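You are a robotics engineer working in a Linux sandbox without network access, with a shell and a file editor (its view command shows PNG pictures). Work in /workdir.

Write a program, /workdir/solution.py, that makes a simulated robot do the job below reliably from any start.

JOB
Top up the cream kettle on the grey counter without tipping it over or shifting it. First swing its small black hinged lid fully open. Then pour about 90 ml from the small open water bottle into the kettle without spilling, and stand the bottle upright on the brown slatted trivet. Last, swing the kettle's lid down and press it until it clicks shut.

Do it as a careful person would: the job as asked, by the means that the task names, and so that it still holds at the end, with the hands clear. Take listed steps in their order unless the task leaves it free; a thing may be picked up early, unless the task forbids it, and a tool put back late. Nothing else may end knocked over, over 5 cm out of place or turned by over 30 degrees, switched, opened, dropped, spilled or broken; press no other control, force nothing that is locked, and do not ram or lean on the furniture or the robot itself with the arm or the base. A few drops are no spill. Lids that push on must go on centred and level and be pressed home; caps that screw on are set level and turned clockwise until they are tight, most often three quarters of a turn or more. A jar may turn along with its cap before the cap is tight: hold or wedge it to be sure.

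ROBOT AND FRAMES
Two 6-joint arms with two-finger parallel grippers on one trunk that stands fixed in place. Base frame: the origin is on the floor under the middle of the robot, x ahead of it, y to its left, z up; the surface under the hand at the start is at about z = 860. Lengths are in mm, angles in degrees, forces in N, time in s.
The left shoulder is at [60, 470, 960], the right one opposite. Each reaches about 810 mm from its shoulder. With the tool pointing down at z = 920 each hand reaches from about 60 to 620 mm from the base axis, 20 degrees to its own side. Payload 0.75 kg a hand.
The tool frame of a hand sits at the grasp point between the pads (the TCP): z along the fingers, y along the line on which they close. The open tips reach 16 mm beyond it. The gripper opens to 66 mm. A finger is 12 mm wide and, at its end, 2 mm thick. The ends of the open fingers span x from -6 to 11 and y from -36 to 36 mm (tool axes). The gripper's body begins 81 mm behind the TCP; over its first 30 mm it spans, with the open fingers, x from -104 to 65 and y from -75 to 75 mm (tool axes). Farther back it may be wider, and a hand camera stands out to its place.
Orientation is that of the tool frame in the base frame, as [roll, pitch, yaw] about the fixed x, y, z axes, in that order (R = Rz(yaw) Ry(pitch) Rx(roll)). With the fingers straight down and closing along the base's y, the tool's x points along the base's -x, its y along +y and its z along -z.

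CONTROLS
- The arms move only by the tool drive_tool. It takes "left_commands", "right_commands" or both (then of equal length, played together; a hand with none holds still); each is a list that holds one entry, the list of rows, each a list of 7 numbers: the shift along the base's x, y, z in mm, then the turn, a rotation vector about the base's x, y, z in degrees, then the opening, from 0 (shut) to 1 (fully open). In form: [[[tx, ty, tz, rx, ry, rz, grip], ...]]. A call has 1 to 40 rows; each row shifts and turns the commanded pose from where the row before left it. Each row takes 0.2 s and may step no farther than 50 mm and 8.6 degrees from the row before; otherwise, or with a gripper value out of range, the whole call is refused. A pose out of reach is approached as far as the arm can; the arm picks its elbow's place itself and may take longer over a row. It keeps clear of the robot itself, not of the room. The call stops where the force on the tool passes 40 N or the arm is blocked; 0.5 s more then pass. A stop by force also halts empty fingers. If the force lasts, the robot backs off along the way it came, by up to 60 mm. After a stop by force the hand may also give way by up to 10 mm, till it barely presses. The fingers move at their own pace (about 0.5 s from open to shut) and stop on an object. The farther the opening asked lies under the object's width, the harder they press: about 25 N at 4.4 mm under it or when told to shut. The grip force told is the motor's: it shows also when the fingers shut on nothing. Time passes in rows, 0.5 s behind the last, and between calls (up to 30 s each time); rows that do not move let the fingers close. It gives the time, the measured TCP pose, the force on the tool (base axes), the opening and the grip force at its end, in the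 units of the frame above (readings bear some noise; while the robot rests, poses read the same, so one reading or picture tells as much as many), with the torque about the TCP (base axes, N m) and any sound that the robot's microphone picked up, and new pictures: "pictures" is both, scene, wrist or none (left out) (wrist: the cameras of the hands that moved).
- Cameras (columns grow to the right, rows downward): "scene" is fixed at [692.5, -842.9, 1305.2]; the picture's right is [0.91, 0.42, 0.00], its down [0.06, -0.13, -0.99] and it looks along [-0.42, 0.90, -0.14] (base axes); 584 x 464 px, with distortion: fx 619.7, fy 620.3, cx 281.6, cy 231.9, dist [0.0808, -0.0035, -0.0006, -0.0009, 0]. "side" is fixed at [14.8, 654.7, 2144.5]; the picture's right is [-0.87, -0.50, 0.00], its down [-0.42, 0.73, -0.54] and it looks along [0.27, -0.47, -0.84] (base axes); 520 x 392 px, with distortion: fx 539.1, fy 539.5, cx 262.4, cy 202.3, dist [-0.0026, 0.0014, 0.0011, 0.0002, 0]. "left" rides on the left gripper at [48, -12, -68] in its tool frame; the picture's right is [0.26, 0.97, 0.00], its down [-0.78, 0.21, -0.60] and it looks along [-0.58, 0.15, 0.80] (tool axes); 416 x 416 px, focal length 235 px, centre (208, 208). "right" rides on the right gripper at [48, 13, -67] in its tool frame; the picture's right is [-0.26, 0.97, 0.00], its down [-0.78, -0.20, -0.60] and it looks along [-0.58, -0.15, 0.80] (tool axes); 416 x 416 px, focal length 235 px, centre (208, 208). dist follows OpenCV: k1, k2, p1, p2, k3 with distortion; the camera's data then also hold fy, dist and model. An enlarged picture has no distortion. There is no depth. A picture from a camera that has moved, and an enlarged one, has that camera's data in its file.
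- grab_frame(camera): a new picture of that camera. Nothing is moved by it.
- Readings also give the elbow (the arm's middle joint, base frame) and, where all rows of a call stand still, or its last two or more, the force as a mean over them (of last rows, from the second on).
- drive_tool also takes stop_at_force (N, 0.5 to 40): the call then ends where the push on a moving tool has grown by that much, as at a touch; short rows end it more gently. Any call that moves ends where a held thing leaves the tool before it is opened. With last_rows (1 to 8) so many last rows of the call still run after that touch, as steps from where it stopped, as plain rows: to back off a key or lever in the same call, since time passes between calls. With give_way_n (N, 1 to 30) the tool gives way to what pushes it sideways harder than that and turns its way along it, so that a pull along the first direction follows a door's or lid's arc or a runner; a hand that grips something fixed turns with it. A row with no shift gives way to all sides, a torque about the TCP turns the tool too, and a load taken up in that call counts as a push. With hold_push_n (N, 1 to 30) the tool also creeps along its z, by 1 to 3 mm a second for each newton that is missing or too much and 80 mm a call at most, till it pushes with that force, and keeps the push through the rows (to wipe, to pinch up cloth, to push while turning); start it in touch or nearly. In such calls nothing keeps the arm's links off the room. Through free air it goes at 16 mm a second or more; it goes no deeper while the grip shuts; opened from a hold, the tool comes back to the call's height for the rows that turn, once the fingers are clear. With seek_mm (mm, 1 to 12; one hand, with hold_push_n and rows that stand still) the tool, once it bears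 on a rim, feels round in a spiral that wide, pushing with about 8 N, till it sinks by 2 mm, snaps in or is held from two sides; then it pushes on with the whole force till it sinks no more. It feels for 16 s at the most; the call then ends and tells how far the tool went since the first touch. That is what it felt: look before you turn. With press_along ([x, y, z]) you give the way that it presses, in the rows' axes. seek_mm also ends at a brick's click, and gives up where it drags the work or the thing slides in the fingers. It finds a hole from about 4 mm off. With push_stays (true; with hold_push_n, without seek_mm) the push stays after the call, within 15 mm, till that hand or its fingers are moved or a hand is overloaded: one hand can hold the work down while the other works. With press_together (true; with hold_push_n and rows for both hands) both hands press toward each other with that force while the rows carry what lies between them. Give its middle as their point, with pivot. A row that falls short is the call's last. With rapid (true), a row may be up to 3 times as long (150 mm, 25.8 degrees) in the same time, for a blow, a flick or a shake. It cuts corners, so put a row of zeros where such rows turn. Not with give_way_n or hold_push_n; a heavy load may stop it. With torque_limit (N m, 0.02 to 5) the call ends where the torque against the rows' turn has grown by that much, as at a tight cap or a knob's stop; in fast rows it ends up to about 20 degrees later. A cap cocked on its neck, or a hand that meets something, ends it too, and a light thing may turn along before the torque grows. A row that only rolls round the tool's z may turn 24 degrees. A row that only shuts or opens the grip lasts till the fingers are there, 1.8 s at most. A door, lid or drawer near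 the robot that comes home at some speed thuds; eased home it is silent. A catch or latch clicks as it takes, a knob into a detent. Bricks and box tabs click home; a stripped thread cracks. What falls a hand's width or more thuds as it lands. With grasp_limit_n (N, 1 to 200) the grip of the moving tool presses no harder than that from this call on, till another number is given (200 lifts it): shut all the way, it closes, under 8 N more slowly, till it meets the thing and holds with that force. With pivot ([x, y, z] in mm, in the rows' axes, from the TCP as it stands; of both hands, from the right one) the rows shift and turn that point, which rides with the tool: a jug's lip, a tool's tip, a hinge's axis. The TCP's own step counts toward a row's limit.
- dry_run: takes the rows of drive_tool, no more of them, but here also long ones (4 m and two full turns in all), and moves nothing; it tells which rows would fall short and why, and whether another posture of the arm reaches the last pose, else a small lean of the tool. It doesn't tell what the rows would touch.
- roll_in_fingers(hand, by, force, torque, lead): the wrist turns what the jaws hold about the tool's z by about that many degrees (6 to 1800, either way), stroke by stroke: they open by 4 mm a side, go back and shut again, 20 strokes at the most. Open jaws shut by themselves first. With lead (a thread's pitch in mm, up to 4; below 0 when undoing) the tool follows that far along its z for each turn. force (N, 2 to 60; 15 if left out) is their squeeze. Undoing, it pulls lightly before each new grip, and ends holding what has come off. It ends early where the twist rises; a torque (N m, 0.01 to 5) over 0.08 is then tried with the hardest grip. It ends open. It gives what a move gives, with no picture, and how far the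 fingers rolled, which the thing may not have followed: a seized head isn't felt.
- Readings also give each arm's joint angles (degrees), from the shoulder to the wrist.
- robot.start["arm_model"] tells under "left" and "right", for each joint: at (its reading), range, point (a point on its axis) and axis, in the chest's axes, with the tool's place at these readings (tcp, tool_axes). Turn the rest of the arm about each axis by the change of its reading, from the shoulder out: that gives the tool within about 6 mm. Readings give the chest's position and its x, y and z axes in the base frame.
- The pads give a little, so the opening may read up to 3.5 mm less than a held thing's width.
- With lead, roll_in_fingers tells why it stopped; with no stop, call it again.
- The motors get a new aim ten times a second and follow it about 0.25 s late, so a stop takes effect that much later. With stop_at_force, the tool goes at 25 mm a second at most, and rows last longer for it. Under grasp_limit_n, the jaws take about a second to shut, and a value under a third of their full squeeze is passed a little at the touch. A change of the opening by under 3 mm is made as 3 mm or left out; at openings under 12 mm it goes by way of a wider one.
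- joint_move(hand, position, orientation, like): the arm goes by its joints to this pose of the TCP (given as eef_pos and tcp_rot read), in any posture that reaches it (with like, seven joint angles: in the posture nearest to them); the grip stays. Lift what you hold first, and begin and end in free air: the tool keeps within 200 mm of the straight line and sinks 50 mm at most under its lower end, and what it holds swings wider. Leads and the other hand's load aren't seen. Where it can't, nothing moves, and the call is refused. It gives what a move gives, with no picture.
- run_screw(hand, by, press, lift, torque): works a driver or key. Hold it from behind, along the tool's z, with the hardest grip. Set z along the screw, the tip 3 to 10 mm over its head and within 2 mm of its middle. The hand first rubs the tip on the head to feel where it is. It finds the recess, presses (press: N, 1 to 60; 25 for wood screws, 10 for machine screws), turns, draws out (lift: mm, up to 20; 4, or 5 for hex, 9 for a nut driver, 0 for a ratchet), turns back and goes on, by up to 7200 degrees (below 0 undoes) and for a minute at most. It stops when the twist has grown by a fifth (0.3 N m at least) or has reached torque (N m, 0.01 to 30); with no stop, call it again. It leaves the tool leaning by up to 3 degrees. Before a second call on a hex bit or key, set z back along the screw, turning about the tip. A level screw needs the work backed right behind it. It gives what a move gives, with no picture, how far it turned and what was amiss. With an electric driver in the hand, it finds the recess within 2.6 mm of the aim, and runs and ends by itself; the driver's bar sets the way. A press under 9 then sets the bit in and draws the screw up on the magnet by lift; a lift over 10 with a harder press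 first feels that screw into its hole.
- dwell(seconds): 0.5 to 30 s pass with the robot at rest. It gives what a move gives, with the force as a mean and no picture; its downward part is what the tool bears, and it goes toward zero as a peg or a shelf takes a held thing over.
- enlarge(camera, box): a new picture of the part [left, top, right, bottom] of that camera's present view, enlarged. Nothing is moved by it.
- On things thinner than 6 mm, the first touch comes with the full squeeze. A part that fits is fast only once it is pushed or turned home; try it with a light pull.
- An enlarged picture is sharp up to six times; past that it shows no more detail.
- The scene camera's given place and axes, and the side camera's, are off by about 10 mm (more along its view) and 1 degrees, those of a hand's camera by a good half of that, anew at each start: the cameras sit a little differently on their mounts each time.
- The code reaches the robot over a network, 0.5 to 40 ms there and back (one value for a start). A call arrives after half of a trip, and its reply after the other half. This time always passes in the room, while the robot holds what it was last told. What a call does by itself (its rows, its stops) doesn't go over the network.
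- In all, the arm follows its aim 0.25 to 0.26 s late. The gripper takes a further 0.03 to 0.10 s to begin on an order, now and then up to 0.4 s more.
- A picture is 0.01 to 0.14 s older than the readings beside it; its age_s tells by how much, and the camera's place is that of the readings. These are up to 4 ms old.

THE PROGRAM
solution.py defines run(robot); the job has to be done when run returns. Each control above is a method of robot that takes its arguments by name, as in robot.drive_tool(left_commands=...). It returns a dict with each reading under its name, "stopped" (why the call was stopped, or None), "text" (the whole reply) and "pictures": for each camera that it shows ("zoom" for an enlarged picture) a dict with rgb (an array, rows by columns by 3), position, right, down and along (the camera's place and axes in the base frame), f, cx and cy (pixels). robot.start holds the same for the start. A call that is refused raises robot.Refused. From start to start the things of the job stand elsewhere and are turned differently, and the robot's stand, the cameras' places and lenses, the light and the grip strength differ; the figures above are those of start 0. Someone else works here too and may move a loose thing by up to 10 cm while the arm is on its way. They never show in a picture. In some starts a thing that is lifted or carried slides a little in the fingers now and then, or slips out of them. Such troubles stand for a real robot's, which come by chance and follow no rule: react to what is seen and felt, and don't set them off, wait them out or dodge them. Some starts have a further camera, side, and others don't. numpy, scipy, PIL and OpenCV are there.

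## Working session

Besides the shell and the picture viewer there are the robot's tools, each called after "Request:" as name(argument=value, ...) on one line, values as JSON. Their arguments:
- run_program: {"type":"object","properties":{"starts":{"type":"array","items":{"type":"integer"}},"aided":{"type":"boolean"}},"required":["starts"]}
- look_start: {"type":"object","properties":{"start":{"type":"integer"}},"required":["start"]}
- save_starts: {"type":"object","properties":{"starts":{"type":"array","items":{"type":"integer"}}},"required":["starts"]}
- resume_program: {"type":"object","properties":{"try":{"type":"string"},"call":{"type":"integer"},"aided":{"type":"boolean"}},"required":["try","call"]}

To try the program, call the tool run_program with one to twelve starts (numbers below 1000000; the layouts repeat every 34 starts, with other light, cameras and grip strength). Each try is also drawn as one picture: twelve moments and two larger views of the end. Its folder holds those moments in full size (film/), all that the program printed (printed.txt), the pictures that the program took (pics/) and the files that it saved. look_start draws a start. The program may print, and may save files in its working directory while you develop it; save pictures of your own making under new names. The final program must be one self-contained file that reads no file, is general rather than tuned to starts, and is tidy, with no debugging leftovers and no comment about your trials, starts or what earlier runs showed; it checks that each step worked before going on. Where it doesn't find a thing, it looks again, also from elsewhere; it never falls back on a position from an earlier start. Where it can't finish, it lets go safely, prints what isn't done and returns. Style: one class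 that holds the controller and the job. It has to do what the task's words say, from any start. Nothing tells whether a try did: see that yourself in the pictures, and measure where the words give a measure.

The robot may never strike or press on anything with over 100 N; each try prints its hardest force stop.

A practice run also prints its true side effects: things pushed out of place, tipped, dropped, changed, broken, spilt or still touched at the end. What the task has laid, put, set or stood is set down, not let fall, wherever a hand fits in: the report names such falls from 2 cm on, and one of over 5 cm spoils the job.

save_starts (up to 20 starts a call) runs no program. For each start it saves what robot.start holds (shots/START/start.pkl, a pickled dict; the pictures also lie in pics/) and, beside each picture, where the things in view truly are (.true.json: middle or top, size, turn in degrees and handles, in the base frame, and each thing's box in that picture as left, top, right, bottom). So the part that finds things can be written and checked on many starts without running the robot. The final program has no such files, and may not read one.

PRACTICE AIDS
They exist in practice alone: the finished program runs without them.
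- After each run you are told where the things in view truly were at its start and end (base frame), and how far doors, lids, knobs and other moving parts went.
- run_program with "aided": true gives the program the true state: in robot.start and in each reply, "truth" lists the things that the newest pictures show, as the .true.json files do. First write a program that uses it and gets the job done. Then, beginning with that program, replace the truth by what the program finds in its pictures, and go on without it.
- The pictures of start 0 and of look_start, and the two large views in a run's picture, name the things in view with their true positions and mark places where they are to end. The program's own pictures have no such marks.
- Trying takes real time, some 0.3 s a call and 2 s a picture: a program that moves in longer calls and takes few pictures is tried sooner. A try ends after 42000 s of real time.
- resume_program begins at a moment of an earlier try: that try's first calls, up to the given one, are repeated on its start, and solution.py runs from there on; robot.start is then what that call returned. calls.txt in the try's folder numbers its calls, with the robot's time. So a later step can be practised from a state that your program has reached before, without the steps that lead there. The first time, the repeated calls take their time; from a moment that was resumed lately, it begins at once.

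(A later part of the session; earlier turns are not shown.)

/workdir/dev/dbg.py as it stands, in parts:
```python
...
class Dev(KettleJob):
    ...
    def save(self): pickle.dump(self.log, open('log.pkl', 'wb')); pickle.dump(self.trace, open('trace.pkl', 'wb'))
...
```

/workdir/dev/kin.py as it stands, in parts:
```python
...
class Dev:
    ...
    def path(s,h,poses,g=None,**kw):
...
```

```bash
cd /workdir; ls; ls dev; ls runs | tail -30; cat dev/build.sh
```

```text
dev
pics
runs
shots
solution.py
src
start0
build.sh
dbg.py
e1.py
e2.py
e3.py
e4.py
f1.py
f2.py
f3.py
f4.py
f5.py
f6.py
kin.py
ksim.py
mont.py
off.py
rect.py
solution_031.py
trk.py
x1.py
x10.py
x11.py
x12.py
x2.py
x3.py
x4.py
x5.py
x6.py
x7.py
x8.py
x9.py
028_start226
028_start228
028_start229
028_start230
028_start231
028_start232
028_start233
028_start235
029_start207
029_start210
029_start212
029_start217
029_start236
029_start237
030_start217
030_start218
030_start225
030_start236
031_start274
031_start275
031_start276
031_start277
031_start280
031_start283
031_start292
031_start302
031_start304
031_start305
032_start277
032_start283
#!/bin/bash
# usage: build.sh [extra dev files...]  (class parts, then run(), then dev overrides)
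cd /workdir; cat src/[0-9]*.py "$@" > solution.py; python3 -m py_compile solution.py && rm -rf __pycache__ && wc -l solution.py
```

```bash
cd /workdir; cat src/50_lid.py
```

```text
    # ------------------------------------------------------------ the lid

    def feasible(self, q):
        """Whether paths of joint angles (..., steps, 6) keep off limits, wrist flips and a stretched arm."""
        with np.errstate(invalid="ignore"):
            return ((joint_room(q).min(-1) > 3) & (np.abs(q[..., 4]).min(-1) > 10) & (q[..., 2].min(-1) > 36)
                    & (np.abs(np.diff(q, axis=-2)).max((-1, -2)) < 45))

    @staticmethod
    def strain(q):
        """A cost for paths that stretch the arm or come near its limits."""
        return (np.interp(q[..., 2].min(-1), (36, 62, 80), (85, 14, 0)) + np.maximum(14 - joint_room(q).min(-1), 0)
                + np.maximum(20 - np.abs(q[..., 4]).min(-1), 0))

    def body_gap(self, hand, q, lid=None):
        """The least gap between the things and an arm at q, fingers apart."""
        centres, radii, body = self.spheres(hand, q, LID_GRIP_OPENING)
        return (self.obstacle_distance(centres[..., body:, :], lid=lid) - radii[body:]).min()

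    def plan_lever(self, tried):
        R, t = self.standing(self.kettle)
        plans = []
        for hand, azimuth, branch, standoff in product(HANDS, range(-180, 180, 5), (1, -1), (75, 45)):
            axes, hold, lever = lever_grip(azimuth)
            away = unit(UP - 40 / standoff * axes[:, 2])
            Rs = R @ turn(1, vec(0, 0, 0, 10)) @ axes
            way = (KNOB + vec(standoff, 30, -3, 5)[:, None] * away) @ R.T + t
            q = self.solve(hand, way - apply(Rs, hold), Rs, branch)
            if self.feasible(q) and (gap := self.body_gap(hand, q)) > 2:
                cost = (self.strain(q) - lever - np.interp(gap, (2, 8, 20), (-10, 8, 20))
                        + 30 * math.sin(math.radians(azimuth)) ** 2 - 0.4 * standoff
                        + 0.15 * abs(q[2, 4]) + 15 * sum(h == hand and abs(wrap(a - azimuth)) < 15 for h, a in tried))
                plans.append((cost, hand, azimuth, (KNOB, axes, hold, branch), away, standoff))
        if not plans:
            raise Trouble("no hand can get at the lid's knob")
        return min(plans, key=lambda plan: plan[0])[1:]

    def pinch_knob(self, hand):
        return 11 < self.set_opening(hand, 0) < 28

    def leave_knob(self, hand, away, distance):
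        self.relax(hand)
        self.set_opening(hand, LID_GRIP_OPENING)
        self.retreat(hand, self.pose(hand)[0] + distance * self.standing(self.kettle)[0] @ away)
        self.set_opening(hand, FULL_OPENING)

    def unlatch(self, tried):
        """Prises the lid off its catch. A plain pull would tip the light kettle, so the fingers pinch the
        knob, bear on the lid behind it and lever it up."""
        hand, azimuth, grip, away, standoff = self.plan_lever(tried)
        tried.append((hand, azimuth))
        self.park(OTHER[hand])
        shift = self.close_in(hand, "kettle", grip, away, (standoff, 35))
        if shift is None:
            return hand
        (R, t), (_, axes, hold, _) = self.standing(self.kettle), grip
        p = R @ (KNOB - axes @ hold) + t + shift
        self.set_opening(hand, LID_GRIP_OPENING)
        self.glide(hand, p + 12 * UP, R @ axes, within=1.5)
        self.follow(hand, self.line(hand, p - 4 * UP, R @ axes, 4), 5, learn=False)
        if self.pinch_knob(hand):
            p, start = self.pose(hand)
            knob = first = p + start @ hold
            lowest = knob[2]
            for step in range(1, 13):
                turned = from_rotvec(1.2 * vec(step - 1, step)[:, None] * R[:, 1]) @ start
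                before, q = self.solve(hand, np.r_[first[:2], knob[2]] - turned @ hold, turned)
                force = vec(-min(0.4 * step, 1.2), 0, np.interp(step, (4, 12), (-2, 2)))
                torque = min(0.15 * step, 0.6) * R[:, 1]
                if joint_room(q) < -4 or self.bear(hand, q, q - before, np.r_[R @ force, torque]):
                    break
                p, now = self.pose(hand)
                knob = p + now @ hold
                lowest = min(lowest, knob[2])
                if knob[2] > lowest + 3:
                    self.relax(hand)
                    self.glide(hand, p + 4 * UP, from_rotvec(2 * R[:, 1]) @ now)
                    break
        self.leave_knob(hand, away, standoff - 5)
        return hand

    def plan_pinch(self, start, end, tried):
        """A pinch on the knob that can take the lid from one angle to another. The pads stay square to
        the lid, and the tool may pivot about them on the way."""
        R, t = self.standing(self.kettle)
        s = np.linspace(0, 1, 9)
        angles = start + s * (end - start)
        leans = np.arange(-80, 81, 10)
        azimuth, first, last, branch = grid(np.arange(0, 360, 10), leans, leans, (1, -1))
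        axes, knob = knob_grip(angles, azimuth[:, None], first[:, None] + s * (last - first)[:, None])
        away = unit(0.5 * lid_pose(angles[::8])[0][..., 2] - axes[:, ::8, :, 2])
        steps = np.r_[0, 0, np.arange(9), 8]
        P = (knob - apply(axes, KNOB_HOLD))[:, steps]
        P[:, :2] += vec(70, 35)[:, None] * away[:, :1]
        P[:, -1] += 40 * away[:, 1]
        plans = []
        for hand in HANDS:
            q = self.solve(hand, P @ R.T + t, R @ axes[:, steps], branch[:, None])
            cost = (self.strain(q) + 0.4 * np.maximum(np.maximum(np.abs(first), np.abs(last)) - 50, 0)
                    + 0.05 * np.abs(last - first) + 0.5 * np.clip(first, -10, 60)
                    + 0.02 * np.abs(np.diff(q, axis=1)).sum((1, 2)))
            for h, a in tried:
                cost += 15 * (h == hand) * (np.abs(wrap(azimuth - a)) < 25)
            good = np.flatnonzero(self.feasible(q))
            for i in good[np.argsort(cost[good])][:600]:
                if all(self.body_gap(hand, q[i, k], angles[steps[k]]) > 12
                       and self.clearance(hand, q[i, k], LID_GRIP_OPENING, skip=("lid", "arm")) > 5
                       for k in (2, 10, 0, 11, 4, 6, 8)):
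                    way = knob_grip(np.linspace(start, end, 28), azimuth[i], np.linspace(first[i], last[i], 28))
                    plans.append((cost[i], hand, azimuth[i],
                                  partial(self.pinch_lid, hand, *way, branch[i], away[i], end)))
                    break
        return plans

    def plan_hook(self, start, end, tried):
        R, t = self.standing(self.kettle)
        plans = []
        for hand, yaw, pitch, side, branch in product(HANDS, range(-32, 33, 8), (30, 36, 42), (1, -1), (1, -1)):
            angles, tips, axes, hold = hook_path(start, end, yaw, pitch, side)
            steps = np.r_[0, 0, np.arange(0, len(tips), 5), -1]
            back = np.r_[95, 50, np.zeros(len(steps) - 3), 55][:, None]
            P = tips[steps] - apply(axes[steps], hold + back * UP)
            q = self.solve(hand, P @ R.T + t, R @ axes[steps], branch)
            if self.feasible(q) and all(self.body_gap(hand, pose, angle) > 8 for pose, angle in zip(q, angles[steps])):
                cost = (HOOK_COST + self.strain(q) + 0.03 * yaw ** 2 + 0.3 * abs(pitch - 40)
                        + 0.02 * np.abs(np.diff(q, axis=0)).sum()
                        + 15 * sum(h == hand and a == 360 + side for h, a in tried))
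                plans.append((cost, hand, 360 + side, partial(self.hook_lid, hand, tips, axes, hold, branch)))
        return plans

    def pinch_lid(self, hand, axes, knob, branch, away, end):
        """Takes the lid by its knob along a way; down on its catch, it is pressed home as well."""
        shift = self.close_in(hand, "kettle", (knob[0], axes[0], KNOB_HOLD, branch), away[0], (70, 35))
        if shift is None:
            return
        R, t = self.standing(self.kettle)
        P, axes = (knob - apply(axes, KNOB_HOLD)) @ R.T + t + shift, R @ axes
        self.set_opening(hand, LID_GRIP_OPENING)
        self.glide(hand, P[0] + 10 * R @ away[0], axes[0], within=1.5)
        self.glide(hand, P[0], axes[0], 5, within=1.5)
        path = self.solve(hand, P, axes)
        if joint_room(path).min() < -4 or not self.pinch_knob(hand):
            return self.leave_knob(hand, away[0], 65)
        self.work_along(hand, path[1:], 6)
        if end < LID_AJAR:
            self.press_home(hand)
        self.leave_knob(hand, away[1], 40)

    def hook_lid(self, hand, tips, axes, hold, branch):
        """Takes the lid by its front edge along a way."""
        shift = self.close_in(hand, "kettle", (tips[0], axes[0], hold, branch), -axes[0, :, 2], (95, 50))
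        if shift is None:
            return
        R, t = self.standing(self.kettle)
        P, axes = (tips - apply(axes, hold)) @ R.T + t + shift, R @ axes
        path = self.solve(hand, P, axes)
        if joint_room(path).min() > -4:
            self.set_opening(hand, HOOK_OPENING)
            self.glide(hand, P[0], axes[0], 8, within=1.0)
            self.work_along(hand, path[1:], 5)
        p, now = self.pose(hand)
        self.retreat(hand, p - 55 * now[:, 2])
        self.set_opening(hand, FULL_OPENING)

    def work_along(self, hand, path, speed):
        """Follows a path; after a stop it tries once more from where it has got to."""
        if self.follow(hand, path, speed, learn=False):
            self.follow(hand, path[np.abs(path - self.angles(hand)).max(1).argmin():], speed, learn=False)

    def swing_lid(self, end, tried):
        """Swings the lid to the angle end, by its knob or, where that is hard to reach, by its edge."""
        plans = self.plan_pinch(self.lid, end, tried)
        if abs(end - self.lid) > 45:
            plans += self.plan_hook(self.lid, end, tried)
        if not plans:
            raise Trouble("no hand can swing the lid")
        _, hand, manner, action = min(plans, key=lambda plan: plan[0])
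        tried.append((hand, manner))
        self.park(OTHER[hand])
        action()
        return hand

    def press_home(self, hand):
        """Presses down on the pinched knob, harder step by step, till the catch clicks."""
        level, R = self.pose(hand)
        for force in range(3, 28, 3):
            if "click" in self.heard:
                return
            p = np.r_[level[:2], self.pose(hand)[0][2]]
            before, q = self.solve(hand, p - vec(0, 1.5)[:, None] * UP, R)
            if self.bear(hand, q, q - before, vec(0, 0, -force, 0, 0, 0)):
                return

    def measure_lid(self, hand, expected):
        """Reads the lid's angle from enlarged pictures taken from beside the hinge's axis. It takes more
        of them while the reading is weak, unexpected or halfway between shut and ajar."""
        self.lid, readings = None, []
        for attempt in range(5):
            R, t = self.standing(self.kettle)
            if self.look_at(hand, t + 190 * UP, (280, 350, 430), (14, 20), ("kettle",), novelty=0.2 + 0.3 * attempt,
                            liking=lambda eye: 30 * np.abs(unit(eye - t) @ R[:, 1]) - 10 * unit(eye - t) @ R[:, 0]):
                view = self.snapshot(hand, t + 140 * UP, 190)
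                seen = self.sight(view, "kettle")
                if seen:
                    score, angle = lid_in_view(view, view["axes"].T @ seen[0], to_camera(view, seen[1]))
                    backed = any(abs(angle - other) < 10 for other in [expected] + [a for s, a in readings if s > 0.5])
                    readings.append((score, angle))
                    if score > 0.6 and backed and abs(angle - LID_AJAR / 2) > 0.7:
                        break
        scores, angles = np.reshape(readings, (-1, 2)).T
        if scores.max(initial=0) < 0.25:
            raise Trouble("the lid can't be made out")
        alike = np.abs(angles - angles[:, None]) < 15
        chosen = alike[np.argmax(alike @ scores ** 2)]
        return np.average(angles[chosen], weights=scores[chosen] ** 2)

    def open_lid(self):
        levers, swings = [], []
        for _ in range(8):
            if self.lid == 0:
                hand = self.unlatch(levers)
                angle = self.measure_lid(hand, LID_AJAR)
            else:
                hand = self.swing_lid(LID_OPEN + 1 + len(swings), swings)
                angle = self.measure_lid(hand, LID_OPEN)
            self.lid = LID_OPEN if angle > 70 else LID_AJAR if angle > LID_AJAR / 2 else 0.0
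            if self.lid == LID_OPEN:
                return self.park(hand)
        raise Trouble("the lid would not open")

    def close_lid(self):
        swings = []
        for _ in range(5):
            self.heard = ""
            hand = self.swing_lid(LID_AJAR - 1, swings)
            clicked = "click" in self.heard
            angle = self.measure_lid(hand, 0.0)
            self.lid = LID_OPEN if angle > 70 else 0.0 if clicked or angle < LID_AJAR / 4 else LID_AJAR
            if self.lid == 0:
                return self.park(hand)
        raise Trouble("the lid would not click shut")
```

```bash
cd /workdir; dev/build.sh; cmp solution.py dev/solution_031.py && echo same; ls runs/031_start283 runs/031_start283/pics | head -120; cat runs/031_start283/printed.txt
```

```text
1996 solution.py
same
runs/031_start283:
calls.txt
film
film.png
pics
printed.txt
solution.py

runs/031_start283/pics:
000_left.json
000_left.png
000_right.json
000_right.png
000_scene.json
000_scene.png
000_side.json
000_side.png
002_right.json
002_right.png
005_right.json
005_right.png
009_right.json
009_right.png
013_right.json
013_right.png
018_right.json
018_right.png
022_right.json
022_right.png
027_left.json
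027_left.png
032_left.json
032_left.png
036_left.json
036_left.png
042_left.json
042_left.png
045_left.json
045_left.png
051_zoom.json
051_zoom.png
057_left.json
057_left.png
061_left.json
061_left.png
064_left.json
064_left.png
068_left.json
068_left.png
076_right.json
076_right.png
080_right.json
080_right.png
100_zoom.json
100_zoom.png
107_right.json
107_right.png
109_right.json
109_right.png
121_zoom.json
121_zoom.png
126_right.json
126_right.png
129_zoom.json
129_zoom.png
134_right.json
134_right.png
137_right.json
137_right.png
151_zoom.json
151_zoom.png
153_zoom.json
153_zoom.png
160_right.json
160_right.png
162_right.json
162_right.png
179_zoom.json
179_zoom.png
183_zoom.json
183_zoom.png
188_right.json
188_right.png
190_right.json
190_right.png
202_zoom.json
202_zoom.png
204_zoom.json
204_zoom.png
210_right.json
210_right.png
212_right.json
212_right.png
227_zoom.json
227_zoom.png
234_left.json
234_left.png
236_zoom.json
236_zoom.png
241_zoom.json
241_zoom.png
244_zoom.json
244_zoom.png
254_right.json
254_right.png
257_right.json
257_right.png
260_right.json
260_right.png
269_right.json
269_right.png
271_right.json
271_right.png
277_left.json
277_left.png
281_right.json
281_right.png
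283_right.json
283_right.png
296_right.json
Done: about 93 ml poured, bottle on the trivet, lid shut.
```

```bash
cd /workdir; cut -c1-170 runs/031_start283/calls.txt | head -260
```

```text
1 1.6 s joint_move
2 1.6 s grab_frame
3 7.3 s joint_move
4 7.3 s grab_frame
5 11.1 s joint_move
6 12.4 s joint_move
7 12.4 s grab_frame
8 17.0 s joint_move
9 18.6 s joint_move
10 18.6 s grab_frame
11 23.1 s joint_move
12 24.6 s joint_move
13 26.2 s joint_move
14 26.2 s grab_frame
15 30.6 s joint_move
16 32.1 s joint_move
17 32.1 s grab_frame
18 36.9 s joint_move
19 38.4 s joint_move
20 40.2 s joint_move
21 40.2 s grab_frame
22 42.2 s joint_move
23 44.0 s joint_move
24 45.8 s joint_move
25 45.8 s grab_frame
26 47.5 s joint_move
27 49.2 s joint_move
28 49.2 s grab_frame
29 51.2 s joint_move
30 53.0 s joint_move
31 55.0 s joint_move
32 56.9 s joint_move
33 56.9 s grab_frame
34 58.6 s joint_move
35 58.6 s grab_frame
36 60.8 s joint_move
37 62.3 s joint_move
38 63.8 s joint_move
39 65.4 s joint_move
40 65.4 s enlarge
41 67.0 s joint_move
42 68.5 s joint_move
43 69.9 s joint_move
44 71.4 s joint_move
45 71.4 s grab_frame
46 73.6 s joint_move
47 75.6 s joint_move
48 75.6 s grab_frame
49 77.2 s joint_move
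50 78.8 s joint_move
51 78.8 s grab_frame
52 80.5 s joint_move
53 82.2 s joint_move
54 82.2 s grab_frame
55 83.9 s joint_move
56 85.5 s joint_move
57 87.4 s joint_move
58 89.2 s joint_move
59 90.7 s joint_move
60 91.6 s drive_tool
61 91.6 s grab_frame
62 93.2 s drive_tool
63 94.0 s drive_tool
64 94.0 s grab_frame
65 95.4 s drive_tool
66 96.7 s drive_tool
67 98.4 s drive_tool
68 99.9 s drive_tool
69 100.6 s drive_tool
70 101.4 s drive_tool
71 102.1 s drive_tool
72 102.8 s drive_tool
73 103.5 s drive_tool
74 104.4 s drive_tool
75 105.1 s drive_tool
76 107.3 s drive_tool
77 109.9 s drive_tool
78 111.2 s drive_tool
79 113.3 s joint_move
80 114.5 s joint_move
81 114.5 s enlarge
82 117.0 s joint_move
83 118.6 s joint_move
84 120.2 s joint_move
85 121.8 s joint_move
86 122.7 s drive_tool
87 122.7 s grab_frame
88 124.6 s drive_tool
89 124.6 s grab_frame
90 126.0 s drive_tool
91 128.5 s drive_tool
92 129.2 s drive_tool
93 137.8 s drive_tool
94 139.1 s drive_tool
95 141.2 s drive_tool
96 143.8 s drive_tool
97 145.6 s joint_move
98 145.6 s enlarge
99 147.4 s joint_move
100 149.0 s joint_move
101 150.6 s joint_move
102 152.2 s joint_move
103 152.2 s grab_frame
104 154.3 s joint_move
105 154.3 s enlarge
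106 157.0 s joint_move
107 158.7 s joint_move
108 160.3 s joint_move
109 161.2 s drive_tool
110 161.2 s grab_frame
111 163.3 s drive_tool
112 163.3 s grab_frame
113 164.8 s drive_tool
114 166.5 s drive_tool
115 167.2 s drive_tool
116 167.9 s drive_tool
117 168.6 s drive_tool
118 177.2 s drive_tool
119 179.1 s drive_tool
120 181.4 s drive_tool
121 184.0 s drive_tool
122 185.5 s joint_move
123 187.1 s joint_move
124 187.1 s enlarge
125 188.9 s joint_move
126 188.9 s enlarge
127 191.7 s joint_move
128 193.3 s joint_move
129 194.8 s joint_move
130 196.4 s joint_move
131 197.3 s drive_tool
132 197.3 s grab_frame
133 199.2 s drive_tool
134 199.2 s grab_frame
135 200.7 s drive_tool
136 202.5 s drive_tool
137 203.2 s drive_tool
138 203.9 s drive_tool
139 204.6 s drive_tool
140 205.3 s drive_tool
141 206.2 s drive_tool
142 206.9 s drive_tool
143 215.4 s drive_tool
144 217.5 s drive_tool
145 219.8 s drive_tool
146 222.4 s drive_tool
147 223.5 s joint_move
148 224.9 s joint_move
149 226.3 s joint_move
150 226.3 s enlarge
151 228.0 s joint_move
152 228.9 s joint_move
153 228.9 s enlarge
154 231.6 s joint_move
155 233.1 s joint_move
156 234.5 s joint_move
157 235.5 s drive_tool
158 235.5 s grab_frame
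159 237.3 s drive_tool
160 237.3 s grab_frame
161 238.6 s drive_tool
162 240.5 s drive_tool
163 249.1 s drive_tool
164 250.8 s drive_tool
165 253.1 s drive_tool
166 255.7 s drive_tool
167 257.4 s joint_move
168 259.1 s joint_move
169 260.8 s joint_move
170 260.8 s enlarge
171 262.5 s joint_move
172 262.6 s enlarge
173 265.4 s joint_move
174 267.0 s joint_move
175 268.8 s joint_move
176 269.7 s drive_tool
177 269.7 s grab_frame
178 271.6 s drive_tool
179 271.6 s grab_frame
180 273.1 s drive_tool
181 275.6 s drive_tool
182 276.3 s drive_tool
183 277.0 s drive_tool
184 277.7 s drive_tool
185 278.4 s drive_tool
186 279.1 s drive_tool
187 279.9 s drive_tool
188 288.4 s drive_tool
189 290.1 s drive_tool
190 292.2 s drive_tool
191 294.8 s drive_tool
192 296.4 s joint_move
193 296.4 s enlarge
194 298.1 s joint_move
195 299.6 s joint_move
196 301.0 s joint_move
197 302.3 s joint_move
198 303.6 s joint_move
199 303.6 s grab_frame
200 305.4 s joint_move
201 305.4 s enlarge
202 306.7 s joint_move
203 307.9 s joint_move
204 309.4 s joint_move
205 310.9 s joint_move
206 310.9 s enlarge
207 312.5 s joint_move
208 314.5 s joint_move
209 314.5 s enlarge
210 318.8 s joint_move
211 320.4 s joint_move
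212 322.3 s joint_move
213 324.5 s joint_move
214 326.5 s joint_move
215 327.7 s joint_move
216 328.6 s drive_tool
217 329.3 s drive_tool
218 329.3 s grab_frame
219 332.0 s drive_tool
220 332.7 s drive_tool
221 332.7 s grab_frame
222 334.7 s drive_tool
223 335.4 s drive_tool
224 335.5 s grab_frame
225 337.5 s drive_tool
226 339.1 s drive_tool
227 339.8 s drive_tool
228 340.6 s drive_tool
229 342.5 s drive_tool
230 344.0 s drive_tool
231 346.5 s drive_tool
232 346.6 s grab_frame
233 349.4 s drive_tool
234 349.4 s grab_frame
235 351.2 s joint_move
236 352.9 s joint_move
237 354.6 s joint_move
238 356.3 s joint_move
239 356.3 s grab_frame
240 358.5 s joint_move
241 360.4 s joint_move
242 362.2 s joint_move
243 362.2 s grab_frame
244 367.4 s drive_tool
245 367.4 s grab_frame
246 369.8 s drive_tool
247 371.7 s drive_tool
248 372.4 s drive_tool
249 373.9 s dwell
250 375.4 s dwell
251 376.9 s dwell
252 378.4 s dwell
253 379.9 s dwell
254 381.4 s dwell
255 382.9 s dwell
256 390.2 s drive_tool
257 390.2 s grab_frame
258 392.0 s joint_move
259 393.6 s joint_move
260 393.6 s enlarge
```

```bash
cd /workdir; cat dev/mont.py; python3 - <<'E'
from PIL import Image, ImageDraw
import glob,os
def mont(files,out,cols=5,sz=380):
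    rows=(len(files)+cols-1)//cols
    M=Image.new('RGB',(cols*sz,rows*sz))
    for i,f in enumerate(files):
        im=Image.open(f).convert('RGB'); im.thumbnail((sz,sz)); d=ImageDraw.Draw(im); d.text((3,3),os.path.basename(f),fill=(255,0,0))
        M.paste(im,((i%cols)*sz,(i//cols)*sz))
    M.save(out)
fs=[f for f in sorted(glob.glob('runs/031_start283/pics/*.png')) if 100<=int(os.path.basename(f)[:3])<=244]
print(len(fs))
mont(fs,'/tmp/m283.png',cols=6,sz=330)
E
```

```text
import sys,cv2,numpy as np
def mont(files,out,cols=4,w=480):
    ims=[]
    for f in files:
        im=cv2.imread(f) if isinstance(f,str) else f
        if im is None: im=np.zeros((100,100,3),np.uint8)
        h=int(im.shape[0]*w/im.shape[1]); im=cv2.resize(im,(w,h),interpolation=cv2.INTER_AREA if w<im.shape[1] else cv2.INTER_CUBIC)
        if isinstance(f,str): cv2.putText(im,f[-34:],(3,12),0,0.4,(0,255,255),1)
        ims.append(im)
    H=max(i.shape[0] for i in ims)
    ims=[np.pad(i,((0,H-i.shape[0]),(0,0),(0,0))) for i in ims]
    while len(ims)%cols: ims.append(np.zeros_like(ims[0]))
    cv2.imwrite(out,np.vstack([np.hstack(ims[i:i+cols]) for i in range(0,len(ims),cols)]))
if __name__=='__main__':
    mont(sys.argv[4:],sys.argv[1],int(sys.argv[2]),int(sys.argv[3]))
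25
```

View /tmp/m283.png

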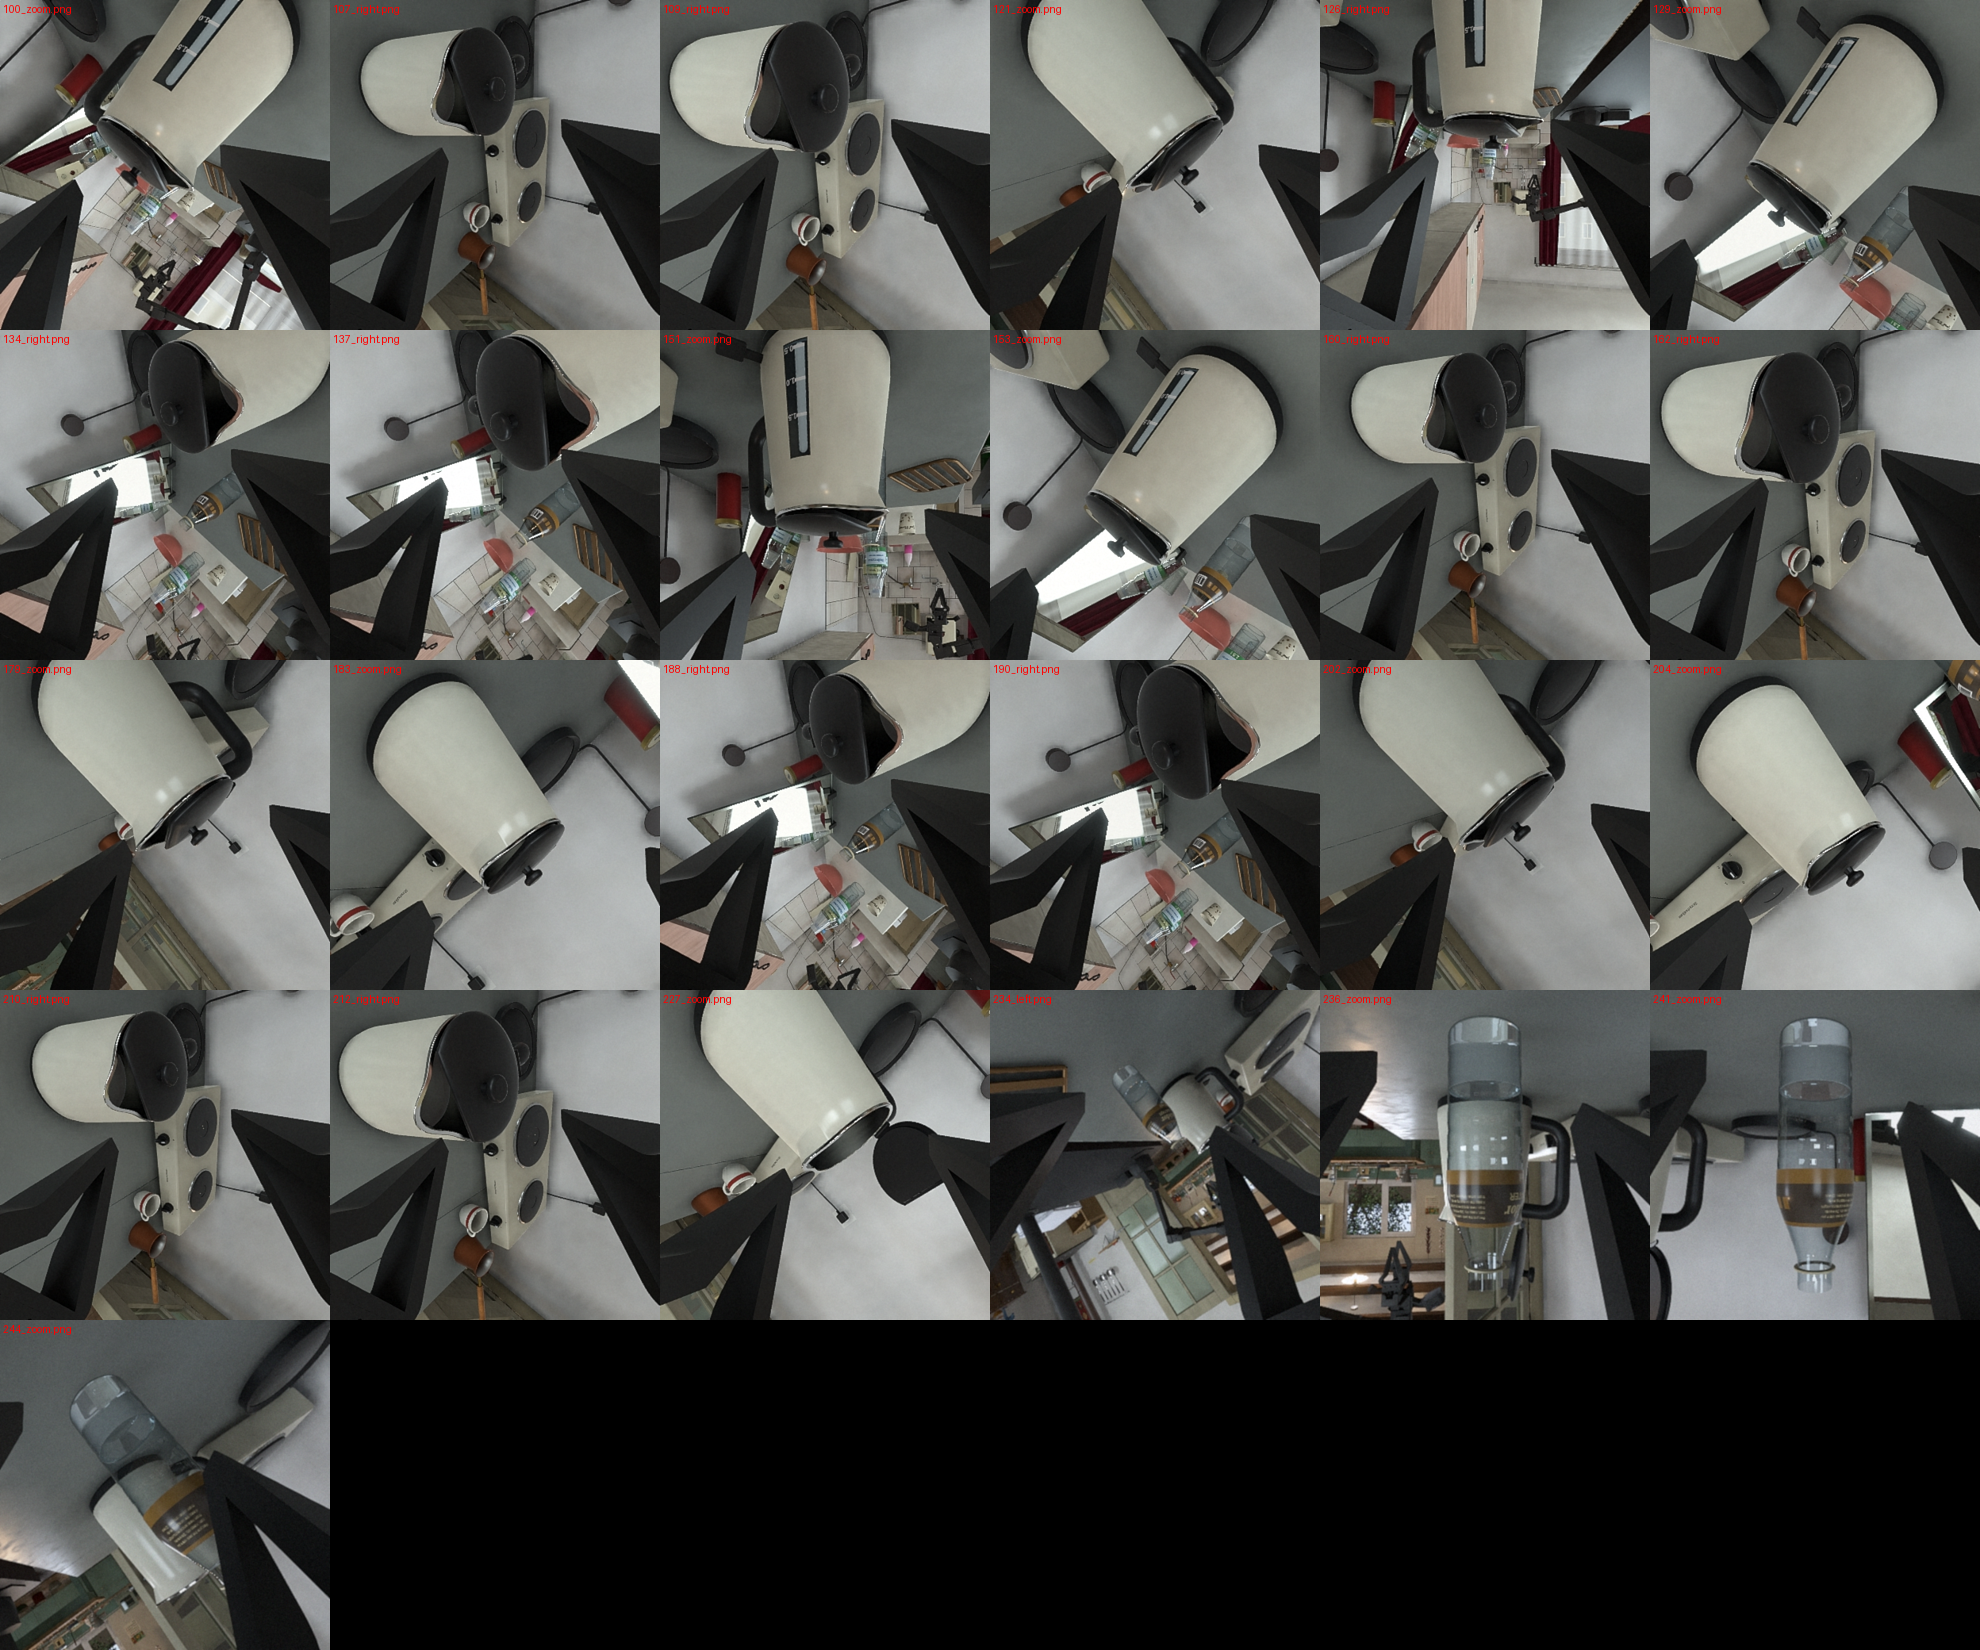

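```bash
cd /workdir; grep -n "def hook_path" -A32 src/20_shapes.py; grep -n "HOOK\|LID_" src/10_head.py; grep -h "WORKED\|lid" runs/032_start283/dev.txt | cut -c1-250 | head -30; cat dev/x12.py
```

```text
43:LID_FRONT = -42.3                                # its straight edge behind the spout
45:LID_AJAR = 2.8                                   # resting on its catch
46:LID_OPEN = 82.0
47:LID_GRIP_OPENING = 42.0
48:HOOK_OPENING = 58.0
49:HOOK_COST = 30.0                                 # of swinging the lid by its edge rather than its knob
182:    keys = [(LID_AJAR, -10, 17, 38), (LID_AJAR, -7, -4, 38), (LID_AJAR, 9, -8, 38), (25, 12, 0, 32)]
186:        depth = 12 + HOOK_OPENING * math.sin(math.radians(start - pitch))
193:    tips = apply(R, np.c_[LID_FRONT + depths, 0 * depths, RIM_Z + heights]) + t
195:    return angles, tips, axes, vec(PAD_X, -side * HOOK_OPENING / 2, 16.7)
315:    d = solid_distance(np.maximum(radius - 59, LID_FRONT - P[..., 0]),
[57 85 3m] survey [ 0.8 -0.4  0.4 -1.5 -0.1 -2.6] [-0.9 -0.1 -0.   2.  -0.8 -0.9] TRUE lid -0.0 kshift [0. 0. 0.] tilt 0
[82 113 5m]   lid view 0.89 3.00
[82 113 5m] measure_lid 3.00 TRUE lid 2.9 kshift [-1.  0.  0.] tilt 0
[102 140 6m] WORKED end err (kettle frame) [-1.5 -0.6  0.5] rot [-0.1 -0.2 -0.1] TRUE lid 82.0 kshift [1. 0. 0.] tilt 1
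[104 145 6m] hook_lid right [ 0.8  0.  -0.6] -29.00 1 F [-0.8, -1.7, -2.7] T [0.07, -0.26, 0.13] op 65.6 gf 0.0
[106 147 6m]   lid view 0.97 82.00
[106 147 6m] measure_lid 82.00 TRUE lid 81.7 kshift [-1.  0.  0.] tilt 0
class Lid(Dev):
    def top_up(self): self.water = [90, 0]
    def close_lid(self): pass
    def hook_lid(self, hand, tips, axes, hold, branch):
        self.hooking = (hand, hold); self.store()
        try: return super().hook_lid(hand, tips, axes, hold, branch)
        finally: self.hooking = None
    def work_along(self, hand, path, speed):
        n = len(self.trace)
        super().work_along(hand, path, speed)
        self.call('grab_frame', camera='scene'); self.call('grab_frame', camera=hand)
        R, t = self.standing(self.kettle); p, A = self.pose(hand); pe, Ae = forward(self.shoulder[hand], path[-1])[:2]
        self.say('WORKED', 'end err (kettle frame)', (p - pe) @ R, 'rot', to_rotvec(A @ Ae.T) @ R, self.truth())
def _w(self):
    self.say('WITHDRAW', traceback.format_exc()[-900:]); KettleJob.withdraw(self)
Dev.withdraw = _w
def run(robot):
    d = Lid(robot)
    try: d.run()
    except Exception: d.say(traceback.format_exc()[-900:]); print('CRASH')
    finally: d.save()
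```

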